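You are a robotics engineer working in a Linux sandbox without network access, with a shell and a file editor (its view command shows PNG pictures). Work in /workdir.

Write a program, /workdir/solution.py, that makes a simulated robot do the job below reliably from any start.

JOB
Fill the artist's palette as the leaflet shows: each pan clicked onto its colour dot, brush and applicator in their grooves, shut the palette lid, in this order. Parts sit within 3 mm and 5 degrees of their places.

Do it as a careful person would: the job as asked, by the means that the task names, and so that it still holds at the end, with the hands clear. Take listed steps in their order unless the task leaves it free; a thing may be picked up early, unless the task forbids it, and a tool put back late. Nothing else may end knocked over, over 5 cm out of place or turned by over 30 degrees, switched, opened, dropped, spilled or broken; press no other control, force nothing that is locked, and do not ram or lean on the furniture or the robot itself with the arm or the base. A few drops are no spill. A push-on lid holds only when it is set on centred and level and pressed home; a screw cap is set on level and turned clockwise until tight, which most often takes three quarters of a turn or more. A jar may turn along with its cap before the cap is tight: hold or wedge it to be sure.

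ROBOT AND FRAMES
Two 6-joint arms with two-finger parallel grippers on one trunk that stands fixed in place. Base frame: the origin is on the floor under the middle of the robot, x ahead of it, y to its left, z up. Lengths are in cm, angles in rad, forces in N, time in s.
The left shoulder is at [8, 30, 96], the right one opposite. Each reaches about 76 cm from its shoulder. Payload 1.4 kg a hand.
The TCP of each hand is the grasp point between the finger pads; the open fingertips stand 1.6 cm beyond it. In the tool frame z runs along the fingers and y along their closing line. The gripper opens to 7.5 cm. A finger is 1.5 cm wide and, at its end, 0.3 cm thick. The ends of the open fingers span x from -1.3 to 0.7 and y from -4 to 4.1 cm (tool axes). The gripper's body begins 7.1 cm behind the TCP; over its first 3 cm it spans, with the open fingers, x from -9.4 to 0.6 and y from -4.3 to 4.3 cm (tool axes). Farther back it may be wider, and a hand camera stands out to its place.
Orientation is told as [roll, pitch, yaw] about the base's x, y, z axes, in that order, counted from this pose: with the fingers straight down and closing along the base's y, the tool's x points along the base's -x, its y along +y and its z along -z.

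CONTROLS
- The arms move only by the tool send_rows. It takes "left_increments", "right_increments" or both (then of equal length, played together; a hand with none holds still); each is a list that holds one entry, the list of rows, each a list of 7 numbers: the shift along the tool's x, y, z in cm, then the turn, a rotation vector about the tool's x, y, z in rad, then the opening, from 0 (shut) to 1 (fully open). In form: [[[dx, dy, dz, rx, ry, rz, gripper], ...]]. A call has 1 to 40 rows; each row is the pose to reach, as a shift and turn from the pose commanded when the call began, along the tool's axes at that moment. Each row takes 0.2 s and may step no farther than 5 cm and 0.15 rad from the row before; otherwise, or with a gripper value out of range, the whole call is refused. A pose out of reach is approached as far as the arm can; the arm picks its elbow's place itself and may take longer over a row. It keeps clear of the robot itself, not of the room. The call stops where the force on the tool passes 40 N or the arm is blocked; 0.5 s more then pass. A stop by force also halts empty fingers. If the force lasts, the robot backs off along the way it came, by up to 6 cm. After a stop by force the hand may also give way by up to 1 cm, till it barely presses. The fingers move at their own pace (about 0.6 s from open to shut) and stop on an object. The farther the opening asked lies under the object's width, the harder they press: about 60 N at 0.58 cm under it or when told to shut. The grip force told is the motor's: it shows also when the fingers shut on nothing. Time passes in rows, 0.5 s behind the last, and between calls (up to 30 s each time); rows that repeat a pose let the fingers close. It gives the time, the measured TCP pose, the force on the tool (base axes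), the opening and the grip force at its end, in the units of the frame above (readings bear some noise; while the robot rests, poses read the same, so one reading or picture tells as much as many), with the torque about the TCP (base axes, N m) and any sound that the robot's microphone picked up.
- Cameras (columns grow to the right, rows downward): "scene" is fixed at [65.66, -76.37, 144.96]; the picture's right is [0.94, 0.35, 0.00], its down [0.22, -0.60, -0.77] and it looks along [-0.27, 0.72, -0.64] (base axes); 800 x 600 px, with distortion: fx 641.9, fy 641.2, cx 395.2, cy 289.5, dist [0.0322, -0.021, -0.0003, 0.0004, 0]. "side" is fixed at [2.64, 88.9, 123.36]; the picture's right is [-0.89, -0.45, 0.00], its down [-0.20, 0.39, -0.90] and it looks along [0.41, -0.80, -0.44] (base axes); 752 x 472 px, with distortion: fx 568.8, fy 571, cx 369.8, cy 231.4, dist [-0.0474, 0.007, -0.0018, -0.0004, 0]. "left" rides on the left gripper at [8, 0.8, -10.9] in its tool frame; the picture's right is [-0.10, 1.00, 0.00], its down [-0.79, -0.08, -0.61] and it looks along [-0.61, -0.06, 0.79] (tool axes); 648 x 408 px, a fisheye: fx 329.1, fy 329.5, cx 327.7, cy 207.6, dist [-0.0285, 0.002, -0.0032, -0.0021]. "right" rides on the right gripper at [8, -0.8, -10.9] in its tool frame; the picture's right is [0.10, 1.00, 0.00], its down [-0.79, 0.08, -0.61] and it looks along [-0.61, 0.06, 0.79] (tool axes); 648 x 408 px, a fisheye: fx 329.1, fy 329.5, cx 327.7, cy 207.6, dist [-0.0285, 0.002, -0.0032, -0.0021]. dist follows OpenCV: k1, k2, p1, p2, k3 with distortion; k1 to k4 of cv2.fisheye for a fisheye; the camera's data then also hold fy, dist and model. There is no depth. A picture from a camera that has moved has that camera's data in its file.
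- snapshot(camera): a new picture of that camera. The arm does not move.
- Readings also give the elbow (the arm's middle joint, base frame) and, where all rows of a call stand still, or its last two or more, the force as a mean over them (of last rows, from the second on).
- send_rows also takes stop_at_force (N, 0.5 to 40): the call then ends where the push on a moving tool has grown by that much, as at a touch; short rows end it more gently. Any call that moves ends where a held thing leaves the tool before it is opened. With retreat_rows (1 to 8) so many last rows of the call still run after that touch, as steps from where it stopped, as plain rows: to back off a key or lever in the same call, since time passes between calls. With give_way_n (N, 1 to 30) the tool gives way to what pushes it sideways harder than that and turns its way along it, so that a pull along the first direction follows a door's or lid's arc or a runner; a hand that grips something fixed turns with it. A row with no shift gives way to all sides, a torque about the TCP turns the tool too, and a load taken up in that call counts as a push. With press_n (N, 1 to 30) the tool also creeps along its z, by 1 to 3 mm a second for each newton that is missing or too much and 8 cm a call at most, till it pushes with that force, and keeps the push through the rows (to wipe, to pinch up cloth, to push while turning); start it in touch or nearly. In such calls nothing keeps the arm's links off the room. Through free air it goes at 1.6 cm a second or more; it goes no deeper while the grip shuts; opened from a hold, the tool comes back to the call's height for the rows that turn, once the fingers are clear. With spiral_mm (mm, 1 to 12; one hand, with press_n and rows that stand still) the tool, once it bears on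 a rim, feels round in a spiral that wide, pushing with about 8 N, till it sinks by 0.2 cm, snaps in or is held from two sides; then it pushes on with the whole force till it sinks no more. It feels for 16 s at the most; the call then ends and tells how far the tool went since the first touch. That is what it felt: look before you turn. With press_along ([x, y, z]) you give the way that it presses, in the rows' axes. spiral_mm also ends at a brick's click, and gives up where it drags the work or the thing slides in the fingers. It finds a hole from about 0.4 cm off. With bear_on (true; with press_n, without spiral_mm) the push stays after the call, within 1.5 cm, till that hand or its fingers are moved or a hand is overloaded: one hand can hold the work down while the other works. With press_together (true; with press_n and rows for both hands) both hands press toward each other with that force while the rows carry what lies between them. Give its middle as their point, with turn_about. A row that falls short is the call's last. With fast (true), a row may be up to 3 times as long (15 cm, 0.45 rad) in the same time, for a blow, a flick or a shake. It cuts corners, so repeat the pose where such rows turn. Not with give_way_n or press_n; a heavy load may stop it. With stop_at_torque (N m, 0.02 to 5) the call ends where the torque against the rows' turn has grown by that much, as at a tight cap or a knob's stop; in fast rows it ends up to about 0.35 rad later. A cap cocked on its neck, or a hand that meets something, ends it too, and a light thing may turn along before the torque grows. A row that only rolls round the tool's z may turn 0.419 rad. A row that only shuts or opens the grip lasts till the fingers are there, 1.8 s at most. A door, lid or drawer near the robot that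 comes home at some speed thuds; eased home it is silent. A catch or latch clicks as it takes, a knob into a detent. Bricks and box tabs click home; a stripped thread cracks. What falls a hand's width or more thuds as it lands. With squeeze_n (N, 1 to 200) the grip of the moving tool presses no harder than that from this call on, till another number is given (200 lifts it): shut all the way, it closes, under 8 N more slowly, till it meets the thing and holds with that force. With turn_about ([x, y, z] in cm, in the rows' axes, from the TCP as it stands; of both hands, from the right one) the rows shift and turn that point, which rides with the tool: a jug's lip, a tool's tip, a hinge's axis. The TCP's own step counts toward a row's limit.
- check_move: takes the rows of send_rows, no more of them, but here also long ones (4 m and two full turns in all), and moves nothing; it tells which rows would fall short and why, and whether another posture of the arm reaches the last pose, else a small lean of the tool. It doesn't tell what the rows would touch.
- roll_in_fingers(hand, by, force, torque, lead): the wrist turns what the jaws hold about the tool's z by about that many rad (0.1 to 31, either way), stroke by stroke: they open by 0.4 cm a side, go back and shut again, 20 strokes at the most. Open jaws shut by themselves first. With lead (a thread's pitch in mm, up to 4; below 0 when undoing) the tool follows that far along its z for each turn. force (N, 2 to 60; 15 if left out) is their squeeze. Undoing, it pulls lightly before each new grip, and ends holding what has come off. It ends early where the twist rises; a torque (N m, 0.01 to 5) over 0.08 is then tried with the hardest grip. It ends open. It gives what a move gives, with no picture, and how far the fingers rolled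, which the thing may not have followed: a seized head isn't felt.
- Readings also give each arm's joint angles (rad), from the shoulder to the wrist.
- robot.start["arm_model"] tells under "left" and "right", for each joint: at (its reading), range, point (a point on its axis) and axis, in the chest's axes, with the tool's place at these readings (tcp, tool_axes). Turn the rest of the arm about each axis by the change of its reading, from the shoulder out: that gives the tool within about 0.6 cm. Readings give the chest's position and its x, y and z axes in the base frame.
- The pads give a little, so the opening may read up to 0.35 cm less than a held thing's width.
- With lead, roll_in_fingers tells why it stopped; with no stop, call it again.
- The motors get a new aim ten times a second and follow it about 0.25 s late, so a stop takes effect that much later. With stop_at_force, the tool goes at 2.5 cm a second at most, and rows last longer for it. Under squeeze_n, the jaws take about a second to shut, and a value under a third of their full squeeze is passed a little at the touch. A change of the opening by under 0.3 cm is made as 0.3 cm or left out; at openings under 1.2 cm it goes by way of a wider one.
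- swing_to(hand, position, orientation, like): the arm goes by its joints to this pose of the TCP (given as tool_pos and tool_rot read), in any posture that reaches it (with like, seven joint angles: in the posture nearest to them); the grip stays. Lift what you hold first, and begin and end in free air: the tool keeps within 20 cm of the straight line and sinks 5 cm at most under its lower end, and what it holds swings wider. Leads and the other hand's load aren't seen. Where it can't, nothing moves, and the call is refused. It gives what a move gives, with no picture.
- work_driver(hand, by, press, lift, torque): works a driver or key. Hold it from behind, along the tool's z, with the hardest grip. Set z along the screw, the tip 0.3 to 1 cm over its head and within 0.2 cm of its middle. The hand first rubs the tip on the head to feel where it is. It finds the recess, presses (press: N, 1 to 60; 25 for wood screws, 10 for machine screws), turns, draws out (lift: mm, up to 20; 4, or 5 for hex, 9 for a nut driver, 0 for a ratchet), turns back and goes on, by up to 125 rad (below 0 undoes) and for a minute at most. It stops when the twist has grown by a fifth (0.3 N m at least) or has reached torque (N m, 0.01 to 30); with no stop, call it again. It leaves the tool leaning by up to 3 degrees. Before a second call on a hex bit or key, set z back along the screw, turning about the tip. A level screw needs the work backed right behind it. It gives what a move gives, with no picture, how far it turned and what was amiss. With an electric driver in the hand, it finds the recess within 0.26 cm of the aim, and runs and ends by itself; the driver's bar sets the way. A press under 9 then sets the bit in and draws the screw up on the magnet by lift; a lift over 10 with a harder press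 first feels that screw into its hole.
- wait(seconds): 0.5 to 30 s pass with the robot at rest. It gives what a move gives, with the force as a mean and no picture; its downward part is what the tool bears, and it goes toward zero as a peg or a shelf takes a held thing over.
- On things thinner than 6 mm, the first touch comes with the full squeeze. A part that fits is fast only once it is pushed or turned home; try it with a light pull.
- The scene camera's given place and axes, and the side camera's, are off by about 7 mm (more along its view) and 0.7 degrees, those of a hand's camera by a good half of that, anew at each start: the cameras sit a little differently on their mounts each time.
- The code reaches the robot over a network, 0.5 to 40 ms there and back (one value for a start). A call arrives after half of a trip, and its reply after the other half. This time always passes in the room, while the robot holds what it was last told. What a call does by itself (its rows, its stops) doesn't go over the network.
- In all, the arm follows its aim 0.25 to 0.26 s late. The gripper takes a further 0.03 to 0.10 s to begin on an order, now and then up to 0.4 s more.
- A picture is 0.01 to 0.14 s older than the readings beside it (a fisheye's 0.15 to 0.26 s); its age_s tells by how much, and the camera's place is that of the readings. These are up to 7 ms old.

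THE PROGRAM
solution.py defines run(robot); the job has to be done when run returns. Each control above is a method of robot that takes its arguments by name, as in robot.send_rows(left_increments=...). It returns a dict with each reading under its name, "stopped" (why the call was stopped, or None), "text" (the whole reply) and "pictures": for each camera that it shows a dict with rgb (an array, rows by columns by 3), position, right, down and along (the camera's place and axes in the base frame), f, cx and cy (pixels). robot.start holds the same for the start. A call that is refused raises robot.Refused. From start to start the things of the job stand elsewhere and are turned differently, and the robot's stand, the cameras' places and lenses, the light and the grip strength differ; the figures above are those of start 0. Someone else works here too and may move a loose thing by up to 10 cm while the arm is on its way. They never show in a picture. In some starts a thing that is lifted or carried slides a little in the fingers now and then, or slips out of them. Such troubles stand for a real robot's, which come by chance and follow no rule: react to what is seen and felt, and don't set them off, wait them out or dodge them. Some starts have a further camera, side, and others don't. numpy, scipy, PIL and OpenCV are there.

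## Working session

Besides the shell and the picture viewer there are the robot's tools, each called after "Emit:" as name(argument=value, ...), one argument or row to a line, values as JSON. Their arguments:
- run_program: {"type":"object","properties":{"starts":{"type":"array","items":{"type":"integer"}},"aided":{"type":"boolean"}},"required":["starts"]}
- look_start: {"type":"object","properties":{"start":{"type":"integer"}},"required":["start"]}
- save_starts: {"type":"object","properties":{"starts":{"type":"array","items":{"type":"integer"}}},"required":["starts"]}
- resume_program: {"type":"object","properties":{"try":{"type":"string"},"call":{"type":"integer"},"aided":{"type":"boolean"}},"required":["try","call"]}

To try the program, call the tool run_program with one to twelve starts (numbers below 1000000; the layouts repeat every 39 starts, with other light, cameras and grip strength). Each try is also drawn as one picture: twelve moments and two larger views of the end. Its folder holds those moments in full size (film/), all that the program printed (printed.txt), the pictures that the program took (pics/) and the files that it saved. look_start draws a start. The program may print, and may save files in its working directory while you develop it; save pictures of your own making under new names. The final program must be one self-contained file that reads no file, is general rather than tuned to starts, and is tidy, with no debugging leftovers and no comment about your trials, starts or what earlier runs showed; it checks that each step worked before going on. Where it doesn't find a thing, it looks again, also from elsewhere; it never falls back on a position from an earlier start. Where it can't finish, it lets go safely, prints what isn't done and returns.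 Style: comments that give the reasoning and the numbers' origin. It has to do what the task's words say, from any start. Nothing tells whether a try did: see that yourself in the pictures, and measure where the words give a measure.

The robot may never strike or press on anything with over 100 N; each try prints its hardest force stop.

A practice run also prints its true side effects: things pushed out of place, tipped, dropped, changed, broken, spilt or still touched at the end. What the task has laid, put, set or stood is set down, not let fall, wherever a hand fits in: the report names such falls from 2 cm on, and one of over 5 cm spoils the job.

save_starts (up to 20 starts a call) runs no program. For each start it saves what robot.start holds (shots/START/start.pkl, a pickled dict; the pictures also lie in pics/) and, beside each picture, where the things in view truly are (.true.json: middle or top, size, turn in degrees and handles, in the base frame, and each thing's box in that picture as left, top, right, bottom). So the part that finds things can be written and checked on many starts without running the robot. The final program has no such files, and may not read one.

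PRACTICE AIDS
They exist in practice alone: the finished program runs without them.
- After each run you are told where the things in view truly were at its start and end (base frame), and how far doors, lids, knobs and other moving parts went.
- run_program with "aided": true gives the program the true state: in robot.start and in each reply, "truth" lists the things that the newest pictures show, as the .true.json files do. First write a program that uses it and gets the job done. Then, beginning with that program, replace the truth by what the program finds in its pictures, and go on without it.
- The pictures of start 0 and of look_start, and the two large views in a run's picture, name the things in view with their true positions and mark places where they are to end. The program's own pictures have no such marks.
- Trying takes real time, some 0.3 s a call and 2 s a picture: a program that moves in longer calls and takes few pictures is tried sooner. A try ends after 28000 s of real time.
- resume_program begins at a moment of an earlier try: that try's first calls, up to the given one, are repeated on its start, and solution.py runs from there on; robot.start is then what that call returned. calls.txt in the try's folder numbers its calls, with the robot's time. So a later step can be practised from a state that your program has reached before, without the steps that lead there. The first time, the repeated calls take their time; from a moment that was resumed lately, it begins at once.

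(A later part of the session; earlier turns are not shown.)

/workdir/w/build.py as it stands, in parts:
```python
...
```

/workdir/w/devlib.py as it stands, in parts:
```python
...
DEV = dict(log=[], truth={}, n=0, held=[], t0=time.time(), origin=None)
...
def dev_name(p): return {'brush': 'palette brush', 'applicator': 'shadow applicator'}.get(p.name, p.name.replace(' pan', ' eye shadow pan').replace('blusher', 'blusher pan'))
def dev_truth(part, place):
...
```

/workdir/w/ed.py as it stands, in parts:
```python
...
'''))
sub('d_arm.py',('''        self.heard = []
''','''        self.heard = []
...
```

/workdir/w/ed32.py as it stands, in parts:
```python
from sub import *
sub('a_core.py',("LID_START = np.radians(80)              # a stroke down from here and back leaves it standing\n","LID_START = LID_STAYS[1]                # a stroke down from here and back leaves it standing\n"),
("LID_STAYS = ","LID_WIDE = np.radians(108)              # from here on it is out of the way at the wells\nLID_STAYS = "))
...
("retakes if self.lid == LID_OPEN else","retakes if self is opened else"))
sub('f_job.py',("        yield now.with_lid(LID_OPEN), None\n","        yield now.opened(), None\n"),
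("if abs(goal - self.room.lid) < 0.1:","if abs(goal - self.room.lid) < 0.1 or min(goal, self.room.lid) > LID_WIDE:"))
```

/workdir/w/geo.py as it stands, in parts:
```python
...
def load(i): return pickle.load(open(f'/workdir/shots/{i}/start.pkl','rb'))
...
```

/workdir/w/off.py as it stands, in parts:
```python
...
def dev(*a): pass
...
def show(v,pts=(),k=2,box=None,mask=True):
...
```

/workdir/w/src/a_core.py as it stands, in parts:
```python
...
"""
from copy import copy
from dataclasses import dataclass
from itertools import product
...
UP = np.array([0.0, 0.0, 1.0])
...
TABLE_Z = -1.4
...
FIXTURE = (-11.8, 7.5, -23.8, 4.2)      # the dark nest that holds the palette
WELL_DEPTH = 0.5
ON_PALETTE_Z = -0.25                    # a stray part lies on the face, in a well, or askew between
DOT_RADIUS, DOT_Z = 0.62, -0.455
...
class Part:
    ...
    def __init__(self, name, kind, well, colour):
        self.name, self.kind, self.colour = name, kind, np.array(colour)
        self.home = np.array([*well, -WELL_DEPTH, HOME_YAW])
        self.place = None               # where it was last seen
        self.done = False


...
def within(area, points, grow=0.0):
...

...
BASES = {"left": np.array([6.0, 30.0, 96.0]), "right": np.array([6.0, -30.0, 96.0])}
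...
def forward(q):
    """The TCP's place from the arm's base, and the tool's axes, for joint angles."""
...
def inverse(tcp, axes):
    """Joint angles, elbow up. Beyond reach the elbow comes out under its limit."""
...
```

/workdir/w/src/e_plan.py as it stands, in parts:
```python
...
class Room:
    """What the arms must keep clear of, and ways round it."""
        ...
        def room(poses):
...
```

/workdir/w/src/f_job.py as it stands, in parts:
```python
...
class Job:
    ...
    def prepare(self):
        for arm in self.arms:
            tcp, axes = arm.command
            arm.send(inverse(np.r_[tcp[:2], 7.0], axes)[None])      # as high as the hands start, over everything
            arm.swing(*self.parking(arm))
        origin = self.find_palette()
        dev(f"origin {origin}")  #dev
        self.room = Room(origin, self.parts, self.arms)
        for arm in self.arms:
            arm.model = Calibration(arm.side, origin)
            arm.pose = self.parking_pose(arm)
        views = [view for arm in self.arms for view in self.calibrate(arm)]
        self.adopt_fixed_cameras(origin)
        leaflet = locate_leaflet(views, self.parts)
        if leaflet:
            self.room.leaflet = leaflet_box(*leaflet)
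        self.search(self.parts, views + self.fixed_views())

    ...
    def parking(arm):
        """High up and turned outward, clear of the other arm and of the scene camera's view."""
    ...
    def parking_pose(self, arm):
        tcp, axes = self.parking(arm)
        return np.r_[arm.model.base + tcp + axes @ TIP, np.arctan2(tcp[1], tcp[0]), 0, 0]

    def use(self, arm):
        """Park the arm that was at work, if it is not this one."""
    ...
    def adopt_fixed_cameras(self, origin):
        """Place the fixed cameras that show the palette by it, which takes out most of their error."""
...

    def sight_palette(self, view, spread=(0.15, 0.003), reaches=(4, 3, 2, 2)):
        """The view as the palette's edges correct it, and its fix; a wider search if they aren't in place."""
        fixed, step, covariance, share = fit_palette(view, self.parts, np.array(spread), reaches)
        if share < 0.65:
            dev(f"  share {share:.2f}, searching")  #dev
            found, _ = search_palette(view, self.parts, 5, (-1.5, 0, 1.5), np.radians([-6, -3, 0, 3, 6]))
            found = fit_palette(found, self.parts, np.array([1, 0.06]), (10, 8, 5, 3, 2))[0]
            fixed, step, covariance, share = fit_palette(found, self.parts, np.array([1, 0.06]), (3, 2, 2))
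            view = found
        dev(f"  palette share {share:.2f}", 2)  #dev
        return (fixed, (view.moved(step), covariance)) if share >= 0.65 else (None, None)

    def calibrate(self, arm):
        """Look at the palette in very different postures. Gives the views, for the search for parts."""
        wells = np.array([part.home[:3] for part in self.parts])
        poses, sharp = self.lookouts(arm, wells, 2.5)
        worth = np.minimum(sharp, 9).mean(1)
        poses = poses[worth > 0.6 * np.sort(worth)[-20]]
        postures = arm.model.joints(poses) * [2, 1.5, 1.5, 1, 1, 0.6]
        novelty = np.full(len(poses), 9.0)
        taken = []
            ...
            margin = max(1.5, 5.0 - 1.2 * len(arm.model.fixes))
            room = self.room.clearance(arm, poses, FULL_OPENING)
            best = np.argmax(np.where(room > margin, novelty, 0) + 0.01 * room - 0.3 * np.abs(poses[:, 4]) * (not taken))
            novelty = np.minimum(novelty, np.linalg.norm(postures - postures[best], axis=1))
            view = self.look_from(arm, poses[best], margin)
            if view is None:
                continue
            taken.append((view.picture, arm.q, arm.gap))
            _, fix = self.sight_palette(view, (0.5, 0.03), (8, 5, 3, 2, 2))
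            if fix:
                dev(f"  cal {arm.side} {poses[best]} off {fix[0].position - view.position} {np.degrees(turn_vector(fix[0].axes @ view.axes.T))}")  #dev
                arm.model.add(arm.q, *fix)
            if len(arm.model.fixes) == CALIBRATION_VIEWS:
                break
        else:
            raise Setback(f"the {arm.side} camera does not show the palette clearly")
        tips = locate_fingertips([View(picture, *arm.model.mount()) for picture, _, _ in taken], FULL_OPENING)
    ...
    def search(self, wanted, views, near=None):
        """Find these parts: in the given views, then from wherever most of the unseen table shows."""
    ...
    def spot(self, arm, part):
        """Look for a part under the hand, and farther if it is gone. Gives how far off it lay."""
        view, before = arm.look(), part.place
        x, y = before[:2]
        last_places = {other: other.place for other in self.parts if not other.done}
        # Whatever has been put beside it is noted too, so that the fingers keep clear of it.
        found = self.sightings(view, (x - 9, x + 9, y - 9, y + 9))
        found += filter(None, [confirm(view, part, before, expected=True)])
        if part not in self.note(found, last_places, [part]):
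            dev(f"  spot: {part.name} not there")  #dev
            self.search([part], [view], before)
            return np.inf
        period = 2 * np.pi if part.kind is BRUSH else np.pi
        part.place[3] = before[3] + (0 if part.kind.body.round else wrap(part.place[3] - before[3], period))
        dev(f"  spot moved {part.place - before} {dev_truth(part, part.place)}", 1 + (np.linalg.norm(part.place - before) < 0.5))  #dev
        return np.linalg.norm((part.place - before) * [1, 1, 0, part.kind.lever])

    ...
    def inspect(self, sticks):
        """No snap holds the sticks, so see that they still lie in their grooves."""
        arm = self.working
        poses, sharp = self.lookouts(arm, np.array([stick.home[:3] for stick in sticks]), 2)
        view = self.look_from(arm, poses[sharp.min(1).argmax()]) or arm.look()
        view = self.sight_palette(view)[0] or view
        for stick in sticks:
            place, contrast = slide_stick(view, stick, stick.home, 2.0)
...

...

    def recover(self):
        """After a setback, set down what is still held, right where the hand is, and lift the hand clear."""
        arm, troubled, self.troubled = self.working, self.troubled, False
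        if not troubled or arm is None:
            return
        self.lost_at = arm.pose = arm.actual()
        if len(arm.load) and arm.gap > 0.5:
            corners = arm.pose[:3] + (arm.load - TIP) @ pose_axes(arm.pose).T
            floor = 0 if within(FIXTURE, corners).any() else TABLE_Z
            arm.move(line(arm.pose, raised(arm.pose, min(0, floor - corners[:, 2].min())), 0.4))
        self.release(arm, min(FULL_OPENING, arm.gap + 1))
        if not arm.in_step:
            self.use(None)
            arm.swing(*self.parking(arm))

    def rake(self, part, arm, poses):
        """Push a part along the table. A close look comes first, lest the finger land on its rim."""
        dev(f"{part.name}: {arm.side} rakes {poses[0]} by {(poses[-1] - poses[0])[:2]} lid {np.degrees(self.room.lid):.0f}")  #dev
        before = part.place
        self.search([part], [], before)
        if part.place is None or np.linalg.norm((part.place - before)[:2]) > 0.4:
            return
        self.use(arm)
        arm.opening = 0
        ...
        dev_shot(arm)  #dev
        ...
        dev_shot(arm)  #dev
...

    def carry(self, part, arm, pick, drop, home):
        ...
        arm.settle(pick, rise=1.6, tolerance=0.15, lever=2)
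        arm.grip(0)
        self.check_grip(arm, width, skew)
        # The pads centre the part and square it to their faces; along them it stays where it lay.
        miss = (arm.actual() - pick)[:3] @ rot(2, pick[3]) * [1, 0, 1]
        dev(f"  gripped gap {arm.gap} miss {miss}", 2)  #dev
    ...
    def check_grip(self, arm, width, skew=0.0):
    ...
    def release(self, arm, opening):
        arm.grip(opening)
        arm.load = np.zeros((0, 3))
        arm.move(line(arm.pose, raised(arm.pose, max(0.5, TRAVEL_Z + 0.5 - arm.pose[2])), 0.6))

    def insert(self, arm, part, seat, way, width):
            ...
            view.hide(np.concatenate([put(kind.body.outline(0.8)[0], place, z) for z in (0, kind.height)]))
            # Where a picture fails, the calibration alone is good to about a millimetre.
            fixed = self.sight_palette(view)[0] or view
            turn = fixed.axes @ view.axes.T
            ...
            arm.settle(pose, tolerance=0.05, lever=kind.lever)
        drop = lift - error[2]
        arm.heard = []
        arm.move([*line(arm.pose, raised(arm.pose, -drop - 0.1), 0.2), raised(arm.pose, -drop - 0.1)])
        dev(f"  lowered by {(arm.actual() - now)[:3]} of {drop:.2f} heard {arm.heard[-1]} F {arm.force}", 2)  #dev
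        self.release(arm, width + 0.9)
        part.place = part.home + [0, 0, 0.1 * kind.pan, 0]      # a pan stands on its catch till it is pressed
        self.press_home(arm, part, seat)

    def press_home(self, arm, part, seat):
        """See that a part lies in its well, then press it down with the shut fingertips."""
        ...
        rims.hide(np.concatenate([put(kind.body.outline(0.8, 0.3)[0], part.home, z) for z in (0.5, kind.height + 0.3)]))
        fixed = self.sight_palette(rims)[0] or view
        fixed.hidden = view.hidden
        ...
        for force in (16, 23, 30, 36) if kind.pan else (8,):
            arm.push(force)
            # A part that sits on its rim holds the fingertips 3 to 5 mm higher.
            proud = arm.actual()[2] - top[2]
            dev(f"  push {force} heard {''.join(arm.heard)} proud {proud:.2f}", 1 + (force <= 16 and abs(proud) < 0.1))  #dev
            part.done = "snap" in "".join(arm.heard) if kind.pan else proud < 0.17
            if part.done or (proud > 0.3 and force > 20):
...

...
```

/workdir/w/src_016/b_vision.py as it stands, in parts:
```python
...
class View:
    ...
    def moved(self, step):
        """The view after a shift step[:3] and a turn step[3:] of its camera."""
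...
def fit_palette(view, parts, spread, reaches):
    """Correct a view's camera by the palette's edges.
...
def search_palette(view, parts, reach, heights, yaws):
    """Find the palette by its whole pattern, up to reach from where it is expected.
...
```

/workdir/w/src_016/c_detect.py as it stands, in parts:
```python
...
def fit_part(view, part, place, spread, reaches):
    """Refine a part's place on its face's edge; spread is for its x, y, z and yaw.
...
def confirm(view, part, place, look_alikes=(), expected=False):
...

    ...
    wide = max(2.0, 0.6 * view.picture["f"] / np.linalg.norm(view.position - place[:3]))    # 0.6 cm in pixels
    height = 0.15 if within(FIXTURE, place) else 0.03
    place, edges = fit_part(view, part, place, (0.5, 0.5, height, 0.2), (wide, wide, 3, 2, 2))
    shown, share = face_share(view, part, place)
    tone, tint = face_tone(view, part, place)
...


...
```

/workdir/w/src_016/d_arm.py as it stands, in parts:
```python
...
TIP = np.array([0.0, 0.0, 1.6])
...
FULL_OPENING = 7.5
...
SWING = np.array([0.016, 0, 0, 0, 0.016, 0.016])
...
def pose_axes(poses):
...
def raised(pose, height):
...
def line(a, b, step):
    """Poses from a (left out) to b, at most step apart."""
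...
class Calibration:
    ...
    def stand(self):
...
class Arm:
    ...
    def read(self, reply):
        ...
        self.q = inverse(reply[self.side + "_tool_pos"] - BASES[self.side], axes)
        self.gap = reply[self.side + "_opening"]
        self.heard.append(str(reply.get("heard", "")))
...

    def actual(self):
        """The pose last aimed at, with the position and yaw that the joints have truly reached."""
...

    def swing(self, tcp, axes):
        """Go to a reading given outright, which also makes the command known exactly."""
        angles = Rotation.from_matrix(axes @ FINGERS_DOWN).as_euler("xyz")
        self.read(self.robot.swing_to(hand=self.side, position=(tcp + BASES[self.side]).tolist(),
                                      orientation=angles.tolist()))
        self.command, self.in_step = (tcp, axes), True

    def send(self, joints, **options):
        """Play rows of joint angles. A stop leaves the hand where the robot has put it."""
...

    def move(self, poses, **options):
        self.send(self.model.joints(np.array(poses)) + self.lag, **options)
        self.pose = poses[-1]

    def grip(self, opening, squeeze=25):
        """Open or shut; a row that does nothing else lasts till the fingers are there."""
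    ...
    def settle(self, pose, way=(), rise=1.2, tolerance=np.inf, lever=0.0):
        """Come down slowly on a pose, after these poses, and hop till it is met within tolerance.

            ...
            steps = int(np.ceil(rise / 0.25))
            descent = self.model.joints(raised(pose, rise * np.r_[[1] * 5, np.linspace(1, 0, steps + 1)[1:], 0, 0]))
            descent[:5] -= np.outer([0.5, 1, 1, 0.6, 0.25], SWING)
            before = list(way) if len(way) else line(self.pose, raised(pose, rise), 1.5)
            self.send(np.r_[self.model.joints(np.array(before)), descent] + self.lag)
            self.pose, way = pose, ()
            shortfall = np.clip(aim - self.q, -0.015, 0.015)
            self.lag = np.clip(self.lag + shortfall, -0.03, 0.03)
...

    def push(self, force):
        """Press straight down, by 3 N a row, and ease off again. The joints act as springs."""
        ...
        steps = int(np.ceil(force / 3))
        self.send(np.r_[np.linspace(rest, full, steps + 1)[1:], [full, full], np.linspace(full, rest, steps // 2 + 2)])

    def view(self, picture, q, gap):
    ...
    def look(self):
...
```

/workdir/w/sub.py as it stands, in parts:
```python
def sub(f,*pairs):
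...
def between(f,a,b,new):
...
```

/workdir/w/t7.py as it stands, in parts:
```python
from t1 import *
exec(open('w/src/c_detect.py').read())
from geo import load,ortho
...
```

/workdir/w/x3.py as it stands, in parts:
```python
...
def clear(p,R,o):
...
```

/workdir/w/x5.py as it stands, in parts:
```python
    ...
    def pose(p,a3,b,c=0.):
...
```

```bash
cd /workdir && cp -r w/src w/src_017 && cd w && cat > ed20.py <<'E'
from sub import *
sub('a_core.py',("from copy import copy\n","from contextlib import suppress\nfrom copy import copy\n"),
 ("ON_PALETTE_Z = -0.25 ","ON_PALETTE_Z = -0.3  "),
 ("        self.done = False\n","        self.vouched = False            # a view from elsewhere has found it where the hand's own did not\n        self.done = False\n"))
sub('c_detect.py',("""    height = 0.15 if within(FIXTURE, place) else 0.03
    place, edges = fit_part(view, part, place, (0.5, 0.5, height, 0.2), (wide, wide, 3, 2, 2))
""","""    place, edges = fit_part(view, part, place, (0.5, 0.5, 0.001, 0.2), (wide, wide, 3, 2, 2))
"""))
sub('d_arm.py',("""    def swing(self, tcp, axes):""","""    def swing(self, tcp, axes):"""),
("""        self.read(self.robot.swing_to(hand=self.side, position=(tcp + BASES[self.side]).tolist(),
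                                      orientation=angles.tolist()))
""","""        self.read(self.robot.swing_to(hand=self.side, position=(tcp + BASES[self.side]).tolist(),
                                      orientation=angles.tolist(), like=self.posture))
"""),
("""        self.gap = reply[""","""        self.posture = list(reply[self.side + "_joint angles"])
        self.gap = reply["""),
("""    def move(self, poses, **options):
        self.send(self.model.joints(np.array(poses)) + self.lag, **options)
        self.pose = poses[-1]
""","""    def move(self, poses, offsets=0):
        \"\"\"Go through poses, with these offsets on the joints. After a stop, the pose is the nearest of them.\"\"\"
        poses = np.array([self.pose, *poses])
        joints = self.model.joints(poses)
        try:
            self.send(joints[1:] + self.lag + offsets)
            self.pose = poses[-1]
        except Setback:
            self.pose = poses[np.linalg.norm(joints - self.q, axis=1).argmin()]
            raise
"""),
("""            descent = self.model.joints(raised(pose, rise * np.r_[[1] * 5, np.linspace(1, 0, steps + 1)[1:], 0, 0]))
            descent[:5] -= np.outer([0.5, 1, 1, 0.6, 0.25], SWING)
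            before = list(way) if len(way) else line(self.pose, raised(pose, rise), 1.5)
            self.send(np.r_[self.model.joints(np.array(before)), descent] + self.lag)
            self.pose, way = pose, ()
""","""            descent = raised(pose, rise * np.r_[[1] * 5, np.linspace(1, 0, steps + 1)[1:], 0, 0])
            before, way = way if len(way) else line(self.pose, raised(pose, rise), 1.5), ()
            self.move([*before, *descent], -np.outer(np.pad([0.5, 1, 1, 0.6, 0.25], (len(before), steps + 2)), SWING))
"""),
("""        \"\"\"Press straight down, by 3 N a row, and ease off again. The joints act as springs.\"\"\"""",
 """        \"\"\"Press straight down, by 3 N a row, and ease off again. Gives the fingertips' height under that push.

        The joints act as springs.
        \"\"\""""),
("""        self.send(np.r_[np.linspace(rest, full, steps + 1)[1:], [full, full], np.linspace(full, rest, steps // 2 + 2)])
""","""        self.send(np.r_[np.linspace(rest, full, steps + 1)[1:], [full]])
        height = self.actual()[2]
        self.send(np.linspace(full, rest, steps // 2 + 2)[1:])
        return height
"""))
sub('f_job.py',("""            arm.send(inverse(np.r_[tcp[:2], 7.0], axes)[None])      # as high as the hands start, over everything
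""","""            with suppress(Setback):     # up over everything, or as far as the wrist lets it
                arm.send(inverse(np.r_[tcp[:2], 7.0], axes)[None])
"""),
("""        self.adopt_fixed_cameras(origin)
""","""        origin = np.mean([BASES[arm.side] - arm.model.stand()[0] for arm in self.arms], 0)
        self.room = Room(origin, self.parts, self.arms)
        self.adopt_fixed_cameras(origin)
"""),
("return np.r_[arm.model.base + tcp + axes @ TIP,","return np.r_[arm.model.stand()[0] + tcp + axes @ TIP,"),
("_, fix = self.sight_palette(view, (0.5, 0.03), (8, 5, 3, 2, 2))","fix = self.fix_camera(view)"),
("view = self.sight_palette(view)[0] or view","view = self.corrected(view)"),
("fixed = self.sight_palette(view)[0] or view","fixed = self.corrected(view)"),
("fixed = self.sight_palette(rims)[0] or view","fixed = self.corrected(rims)"),
("""            # Where a picture fails, the calibration alone is good to about a millimetre.
""",""),
("""            dev(f"  spot: {part.name} not there")  #dev
            self.search([part], [view], before)
            return np.inf
""","""            dev(f"  spot: {part.name} not there {part.vouched}")  #dev
            if part.vouched:
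                return 0.0
            self.search([part], [view], before)
            part.vouched = part.place is not None and np.linalg.norm((part.place - before)[:2]) < 0.6
            return np.inf
"""),
("""        arm.grip(0)
        self.check_grip(arm, width, skew)
""","""        arm.grip(0)
        part.vouched = False
        self.check_grip(arm, width, skew)
"""),
("""        drop = lift - error[2]
        arm.heard = []
        arm.move([*line(arm.pose, raised(arm.pose, -drop - 0.1), 0.2), raised(arm.pose, -drop - 0.1)])
        dev(f"  lowered by {(arm.actual() - now)[:3]} of {drop:.2f} heard {arm.heard[-1]} F {arm.force}", 2)  #dev
        self.release(arm, width + 0.9)
""","""        arm.heard = []
        self.lower_in(arm, part, lift - error[2], width)
"""),
("""    def press_home(self""","""    def lower_in(self, arm, part, drop, width):
        now = arm.actual()
        arm.move([*line(arm.pose, raised(arm.pose, -drop - 0.1), 0.2), raised(arm.pose, -drop - 0.1)])
        dev(f"  lowered by {(arm.actual() - now)[:3]} of {drop:.2f} heard {arm.heard[-1]} F {arm.force}", 2)  #dev
        self.release(arm, width + 0.9)

    def press_home(self"""),
("""            arm.push(force)
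            # A part that sits on its rim holds the fingertips 3 to 5 mm higher.
            proud = arm.actual()[2] - top[2]
            dev(f"  push {force} heard {''.join(arm.heard)} proud {proud:.2f}", 1 + (force <= 16 and abs(proud) < 0.1))  #dev
""","""            # A part that sits on its rim holds the fingertips 3 to 5 mm higher.
            proud = arm.push(force) - top[2]
            dev(f"  push {force} heard {''.join(arm.heard)} proud {proud:.2f} after {arm.actual()[2] - top[2]:.2f}", 1 + (force <= 16 and abs(proud) < 0.15 and kind.pan))  #dev
"""))
between('f_job.py',"    def sight_palette(","    def calibrate(",'''    def fix_camera(self, view):
        """The view as the palette alone places it, and the covariance; by a wide search if need be, else None."""
        _, step, covariance, share = fit_palette(view, self.parts, np.array([0.5, 0.03]), (8, 5, 3, 2, 2))
        if share < 0.65:
            view, _ = search_palette(view, self.parts, 5, (-1.5, 0, 1.5), np.radians([-6, -3, 0, 3, 6]))
            view = fit_palette(view, self.parts, np.array([1, 0.06]), (10, 8, 5, 3, 2))[0]
            _, step, covariance, share = fit_palette(view, self.parts, np.array([1, 0.06]), (3, 2, 2))
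        return (view.moved(step), covariance) if share >= 0.65 else None

    def corrected(self, view):
        """A calibrated view, corrected by the palette's edges if they show.

        It is mostly within a millimetre or two, but twice that where a gear's play has changed sides.
        """
        fits = [fit_palette(view, self.parts, np.array(spread), reaches)
                for spread, reaches in (((0.15, 0.003), (4, 3, 2, 2)), ((0.3, 0.006), (10, 6, 4, 3, 2, 2)))]
        fixed, _, _, share = fits[int(fits[1][3] > fits[0][3] + 0.05)]
        dev(f"  palette share {fits[0][3]:.2f} {fits[1][3]:.2f}", 1 + (share > 0.55))  #dev
        return fixed if share > 0.45 else view

''')
between('f_job.py',"    def recover(","    def rake(",'''    def recover(self):
        """After a setback, set down what is still held, right where the hand is, and lift the hand clear.

        Each move goes as far as it can, since whatever stopped the arm may still be in its way.
        """
        arm, troubled, self.troubled = self.working, self.troubled, False
        if not troubled or arm is None:
            return
        self.lost_at = arm.pose = arm.actual()
        if len(arm.load) and arm.gap > 0.5:
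            corners = arm.pose[:3] + (arm.load - TIP) @ pose_axes(arm.pose).T
            floor = 0 if within(FIXTURE, corners).any() else TABLE_Z
            with suppress(Setback):
                arm.move(line(arm.pose, raised(arm.pose, min(0, floor - corners[:, 2].min())), 0.4))
        with suppress(Setback):
            self.release(arm, min(FULL_OPENING, arm.gap + 1))
        if not arm.in_step:
            with suppress(Setback):
                self.use(None)
            arm.swing(*self.parking(arm))
            arm.pose, self.working = self.parking_pose(arm), None

''')
sub('f_job.py',("""        arm.grip(opening)
        arm.load = np.zeros((0, 3))
""","""        arm.load = np.zeros((0, 3))
        arm.grip(opening)
"""))
E
python ed20.py && cd .. && cat > w/e4.py <<'E'
DEV['shots']=False
_OFF=[0.0,0.15,0.25,0.35]
def _lower(self,arm,part,drop,width):
    n=DEV['n']=DEV['n']+1; a=self.room.random.uniform(0,6.28); off=_OFF[n%4]*np.array([np.cos(a),np.sin(a),0,0,0,0])
    arm.settle(arm.pose+off,tolerance=0.1)
    now=arm.actual(); t0=arm.clock
    arm.move([*line(arm.pose, raised(arm.pose, -drop-0.1), 0.2), raised(arm.pose, -drop-0.1)])
    low=arm.actual()
    along=(-UP@arm.command[1]).tolist()
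    rep=self.robot.send_rows(**{arm.side+'_increments':[[[0,0,0,0,0,0,0]]*2]},press_n=12,spiral_mm=4,press_along=along)
    arm.read(rep); after=arm.actual()
    extra=[l for l in rep['text'].split('\n') if not l.startswith(('left_','right_','chest','clock'))]
    dev(f"  SPIRAL off {off[:2]} tilt {np.degrees(now[4]):.0f} elbow {np.degrees(arm.q[2]):.0f} lowered {low[2]-now[2]+drop:.2f} then {(after-low)[:3]} left {after[2]-now[2]+drop:.2f} t {arm.clock-t0:.0f} gap {arm.gap} {extra}")
    arm.look()
    t=DEV['truth'].get(dev_name(part)); dev(f"     truth {dev_truth(part,part.home)}")
    arm.command=forward(arm.q); arm.pose=after
    self.release(arm,width+0.9)
    a0=arm.actual(); t0=arm.clock
    arm.swing(*arm.command); dev(f"     resync moved {(arm.actual()-a0)[:4]} off {(arm.actual()-arm.pose)[:4]} t {arm.clock-t0:.1f}")
Job.lower_in=_lower
E
python w/build.py dev w/e4.py && python -c "
import re
print([l for l in open('/workdir/w/p8.py').read().split('\n')][:5])"; python - <<'E'
import pickle
d=pickle.load(open('/workdir/shots/0/start.pkl','rb')); print([k for k in d])
E
```

```text
2144 lines
['from off import *', 'from multiprocessing import Pool', 'def job(st):', '    o,parts,room,arms=world(st); J=Job.__new__(Job); J.room=room; J.arms=arms; J.parts=parts; txt=[]; t0=time.time()', '    def carry(part,arm,pick,drop,home):']
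['stopped', 'text', 'clock', 'left_tool_pos', 'left_tool_rot', 'left_contact_force', 'left_torque', 'left_opening', 'left_finger_force', 'left_joint angles', 'left_elbow', 'right_tool_pos', 'right_tool_rot', 'right_contact_force', 'right_torque', 'right_opening', 'right_finger_force', 'right_joint angles', 'right_elbow', 'chest position', 'chest axes', 'pictures', 'arm_model']
```

Emit:
run_program(
  starts=[40,46,114],
  aided=true,
)

```text
start 40: the program ran to its end; ended at 1995 s after 765 calls; force stops 1, the hardest at 40 N; side effects: none; picture: runs/018_start40/film.png
truly, at the start (base frame, cm): palette brush middle [43.3, 33.2, 74.6], turned -128.0 degrees; shadow applicator middle [55.1, 25.5, 74.5], turned 130.0 degrees; cream eye shadow pan middle [32.1, 37.5, 74.5], turned -143.0 degrees; beige eye shadow pan middle [30.8, -14.0, 74.5], turned 98.0 degrees; orange eye shadow pan middle [32.9, 27.7, 74.5], turned -81.0 degrees; brown eye shadow pan middle [28.6, -2.2, 74.5], turned 57.0 degrees; pink eye shadow pan middle [29.3, 9.4, 74.5], turned -180.0 degrees; red eye shadow pan middle [31.1, 20.9, 74.5], turned -63.0 degrees; purple eye shadow pan middle [34.1, -31.5, 74.5], turned 5.0 degrees; black eye shadow pan middle [48.6, 42.9, 74.5], turned -102.0 degrees; yellow eye shadow pan middle [55.6, -14.3, 74.5], turned 141.0 degrees; green eye shadow pan middle [29.9, 14.3, 74.5], turned -170.0 degrees; teal eye shadow pan middle [46.2, -24.6, 74.5], turned -167.0 degrees; blue eye shadow pan middle [40.6, 52.7, 74.5], turned 5.0 degrees; pink blusher pan middle [48.4, -17.2, 74.5], turned -44.0 degrees; orange blusher pan middle [67.3, -14.7, 74.5], turned 42.0 degrees
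truly, at the end (base frame, cm): palette brush middle [40.0, 9.6, 75.5], turned -90.0 degrees; shadow applicator middle [40.0, -2.8, 75.4], turned -90.0 degrees; cream eye shadow pan middle [52.4, 14.9, 75.5], turned 160.0 degrees; beige eye shadow pan middle [52.4, 10.7, 75.5], turned 128.0 degrees; orange eye shadow pan middle [52.4, 6.5, 75.5], turned -22.0 degrees; brown eye shadow pan middle [52.5, 2.3, 75.5], turned -33.0 degrees; pink eye shadow pan middle [48.2, 14.9, 75.5], turned -157.0 degrees; red eye shadow pan middle [48.2, 10.7, 75.5], turned -85.0 degrees; purple eye shadow pan middle [48.2, 6.5, 75.5], turned -71.0 degrees; black eye shadow pan middle [48.3, 2.3, 75.5], turned -147.0 degrees; yellow eye shadow pan middle [44.0, 14.9, 75.5], turned 171.0 degrees; green eye shadow pan middle [44.0, 10.7, 75.5], turned -172.0 degrees; teal eye shadow pan middle [44.0, 6.5, 75.5], turned -127.0 degrees; blue eye shadow pan middle [44.1, 2.3, 75.5], turned -59.0 degrees; pink blusher pan middle [52.5, -3.6, 75.5], turned -90.0 degrees; orange blusher pan middle [48.3, -3.6, 75.5], turned -89.0 degrees
red pan: the left arm did not get there: stopped in row 1 (left hand): the force on the tool passed its limit at 40 N (the readings are from after the stop); the commanded pose is now the measured one
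pink blusher: the right arm did not get there: stopped in row 1 (right hand): the arm was blocked (hand on something outside); the commanded pose is now the measured one
The palette is filled and shut.

start 46: the program ran to its end; ended at 2879 s after 1130 calls; force stops 0; side effects: none; picture: runs/018_start46/film.png
truly, at the start (base frame, cm): palette brush middle [31.9, 36.6, 74.6], turned -92.0 degrees; shadow applicator middle [38.6, 35.8, 74.5], turned -6.0 degrees; cream eye shadow pan middle [36.7, 3.7, 74.5], turned -38.0 degrees; beige eye shadow pan middle [51.3, -13.7, 74.5], turned -32.0 degrees; orange eye shadow pan middle [58.9, 31.5, 74.5], turned 53.0 degrees; brown eye shadow pan middle [39.6, -20.3, 74.5], turned -145.0 degrees; pink eye shadow pan middle [36.4, -2.9, 74.5], turned 79.0 degrees; red eye shadow pan middle [41.7, 43.2, 74.5], turned -12.0 degrees; purple eye shadow pan middle [58.1, -32.4, 74.5], turned 15.0 degrees; black eye shadow pan middle [48.0, 24.7, 74.5], turned 96.0 degrees; yellow eye shadow pan middle [66.7, -10.5, 74.5], turned 13.0 degrees; green eye shadow pan middle [64.2, 26.7, 74.5], turned -35.0 degrees; teal eye shadow pan middle [47.2, -27.6, 74.5], turned 148.0 degrees; blue eye shadow pan middle [59.2, 41.0, 74.5], turned -169.0 degrees; pink blusher pan middle [58.7, -19.3, 74.5], turned -125.0 degrees; orange blusher pan middle [48.0, -36.6, 74.5], turned 66.0 degrees
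truly, at the end (base frame, cm): palette brush middle [45.1, 9.6, 75.5], turned -90.0 degrees; shadow applicator middle [44.9, -2.6, 75.4], turned 90.0 degrees; cream eye shadow pan middle [57.4, 14.7, 75.5], turned 101.0 degrees; beige eye shadow pan middle [57.4, 10.5, 75.5], turned -103.0 degrees; orange eye shadow pan middle [57.4, 6.3, 75.5], turned 2.0 degrees; brown eye shadow pan middle [57.4, 2.1, 75.5], turned -167.0 degrees; pink eye shadow pan middle [53.2, 14.7, 75.5], turned 109.0 degrees; red eye shadow pan middle [53.2, 10.5, 75.5], turned -64.0 degrees; purple eye shadow pan middle [53.2, 6.3, 75.5], turned 60.0 degrees; black eye shadow pan middle [53.2, 2.1, 75.5], turned -169.0 degrees; yellow eye shadow pan middle [49.0, 14.7, 75.5], turned 13.0 degrees; green eye shadow pan middle [49.0, 10.5, 75.5], turned -106.0 degrees; teal eye shadow pan middle [49.0, 6.3, 75.5], turned -170.0 degrees; blue eye shadow pan middle [49.0, 2.1, 75.5], turned 159.0 degrees; pink blusher pan middle [57.4, -3.8, 75.5], turned 89.0 degrees; orange blusher pan middle [53.2, -3.8, 75.5], turned -90.0 degrees
beige pan: the left arm did not get there: stopped in row 9 (left hand): the arm was blocked (hand on something outside); the commanded pose is now the measured one
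orange pan: the left arm did not get there: stopped in row 11 (left hand): the arm was blocked (hand on something outside); the commanded pose is now the measured one
brown pan: it lies 0.6 cm off its well
brown pan: the right arm did not get there: row 1 (row 1: joint 3 at its end (1 is at the shoulder); short by 1.8 cm and 0.035 rad)
blue pan: the left arm did not get there: stopped in row 11 (left hand): the arm was blocked (hand on something outside); the commanded pose is now the measured one
orange blusher: the right arm did not get there: stopped in row 11 (right hand): the arm was blocked (hand on something outside); the commanded pose is now the measured one
orange blusher: the right arm did not get there: stopped in row 11 (right hand): the arm was blocked (hand on something outside); the commanded pose is now the measured one
brown blusher: the right arm did not get there: stopped in row 11 (right hand): the arm was blocked (hand on something outside); the commanded pose is now the measured one
brown blusher: the right arm did not get there: stopped in row 11 (right hand): the arm was blocked (hand on something outside); the commanded pose is now the measured one
brown blusher: it lies 0.4 cm off its well
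The palette is filled and shut.

start 114: the program ran to its end; ended at 3959 s after 1538 calls; force stops 1, the hardest at 40 N; side effects: none; picture: runs/018_start114/film.png
truly, at the start (base frame, cm): palette brush middle [57.3, 46.6, 74.6], turned -175.0 degrees; shadow applicator middle [46.9, 17.9, 74.5], turned -178.0 degrees; cream eye shadow pan middle [36.5, 8.9, 74.5], turned -159.0 degrees; beige eye shadow pan middle [70.3, -23.1, 74.5], turned -13.0 degrees; orange eye shadow pan middle [39.7, 30.0, 74.5], turned 7.0 degrees; brown eye shadow pan middle [32.7, -20.3, 74.5], turned 116.0 degrees; pink eye shadow pan middle [44.8, -43.7, 74.5], turned -106.0 degrees; red eye shadow pan middle [60.7, 24.9, 74.5], turned -108.0 degrees; purple eye shadow pan middle [66.3, -11.6, 74.5], turned -113.0 degrees; black eye shadow pan middle [50.4, 23.6, 74.5], turned 17.0 degrees; yellow eye shadow pan middle [51.3, -24.2, 74.5], turned -63.0 degrees; green eye shadow pan middle [37.0, 18.7, 74.5], turned 20.0 degrees; teal eye shadow pan middle [36.4, -13.7, 74.5], turned -82.0 degrees; blue eye shadow pan middle [35.9, 1.9, 74.5], turned 1.0 degrees; pink blusher pan middle [44.3, -25.2, 74.5], turned 84.0 degrees; orange blusher pan middle [54.3, -30.4, 74.5], turned 30.0 degrees
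truly, at the end (base frame, cm): palette brush middle [57.3, 46.6, 74.6], turned -175.0 degrees; shadow applicator middle [46.9, 17.9, 74.5], turned -178.0 degrees; cream eye shadow pan middle [38.1, 10.7, 76.0], turned -7.0 degrees; beige eye shadow pan middle [40.6, 7.3, 76.0], turned 42.0 degrees; orange eye shadow pan middle [43.2, 4.0, 75.9], turned 0.0 degrees; brown eye shadow pan middle [45.7, 0.7, 76.0], turned -150.0 degrees; pink eye shadow pan middle [34.8, 8.1, 76.1], turned 44.0 degrees; red eye shadow pan middle [37.3, 4.8, 76.1], turned -71.0 degrees; black eye shadow pan middle [42.4, -1.9, 76.1], turned -65.0 degrees; yellow eye shadow pan middle [30.4, 13.5, 74.5], turned 92.0 degrees; green eye shadow pan middle [37.0, 18.7, 74.5], turned 20.0 degrees; teal eye shadow pan middle [36.4, -13.7, 74.5], turned -82.0 degrees; pink blusher pan middle [44.3, -25.2, 74.5], turned 84.0 degrees; orange blusher pan middle [54.3, -30.4, 74.5], turned 30.0 degrees; brown blusher pan middle [61.6, -37.8, 74.5], turned 96.0 degrees; palette lid middle [51.8, 8.8, 82.1], turned to 130.0 degrees (shut 0.0, open 130.0)
truly, parts that move: palette lid turns from 0 (shut) to 130 (open) degrees: 130 at the start, 130 to 130 on the way, 130 at the end
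 outside); the commanded pose is now the measured one
yellow pan: the right arm did not get there: stopped in row 9 (right hand): the arm was blocked (hand on something outside); the commanded pose is now the measured one
yellow pan: the left arm did not get there: stopped in row 9 (left hand): the force on the tool passed its limit at 40 N (the readings are from after the stop); the commanded pose is now the measured one
yellow pan: the left arm did not get there: row 1 (row 1: the arm can't take that pose from this posture; short by 0.0 cm and 0.052 rad)
Traceback (most recent call last):
  File "solution.py", line 2142, in run
    try: _run(DevRobot(robot))
         ~~~~^^^^^^^^^^^^^^^^^
  File "solution.py", line 2053, in run
    job.attempt("stopped", job.work)
    ~~~~~~~~~~~^^^^^^^^^^^^^^^^^^^^^
  File "solution.py", line 1715, in attempt
    step()
    ~~~~^^
  File "solution.py", line 2041, in work
    self.fill_palette()
    ~~~~~~~~~~~~~~~~~^^
  File "solution.py", line 1727, in fill_palette
    self.fill(pan)
    ~~~~~~~~~^^^^^
  File "solution.py", line 1745, in fill
    setbacks += not self.attempt(part.name, lambda: self.advance(part))
                    ~~~~~~~~~~~~^^^^^^^^^^^^^^^^^^^^^^^^^^^^^^^^^^^^^^^
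  File "solution.py", line 1715, in attempt
    step()
    ~~~~^^
  File "solution.py", line 1745, in <lambda>
    setbacks += not self.attempt(part.name, lambda: self.advance(part))
                                                    ~~~~~~~~~~~~^^^^^^
  File "solution.py", line 1771, in advance
    return self.rake(part, *plan) if push else self.carry(part, *plan)
                                               ~~~~~~~~~~^^^^^^^^^^^^^
  File "solution.py", line 1843, in carry
    if self.spot(arm, part) > 1.0:
       ~~~~~~~~~^^^^^^^^^^^
  File "solution.py", line 1701, in spot
    self.search([part], [view], before)
    ~~~~~~~~~~~^^^^^^^^^^^^^^^^^^^^^^^^
  File "solution.py", line 1680, in search
    views = list(filter(None, [self.look_from(arm, poses[gains[arm].argmax()])]))
                               ~~~~~~~~~~~~~~^^^^^^^^^^^^^^^^^^^^^^^^^^^^^^^^^
  File "solution.py", line 1568, in look_from
    return arm.look()
           ~~~~~~~~^^
  File "solution.py", line 1037, in look
    dev_picture(self, picture)  #dev
    ~~~~~~~~~~~^^^^^^^^^^^^^^^
  File "solution.py", line 2075, in dev_picture
    truth={k: (t['centre'], t['yaw'], t.get('tilt')) for k, t in DEV['truth'].items()},
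                            ~^^^^^^^
KeyError: 'yaw'
```

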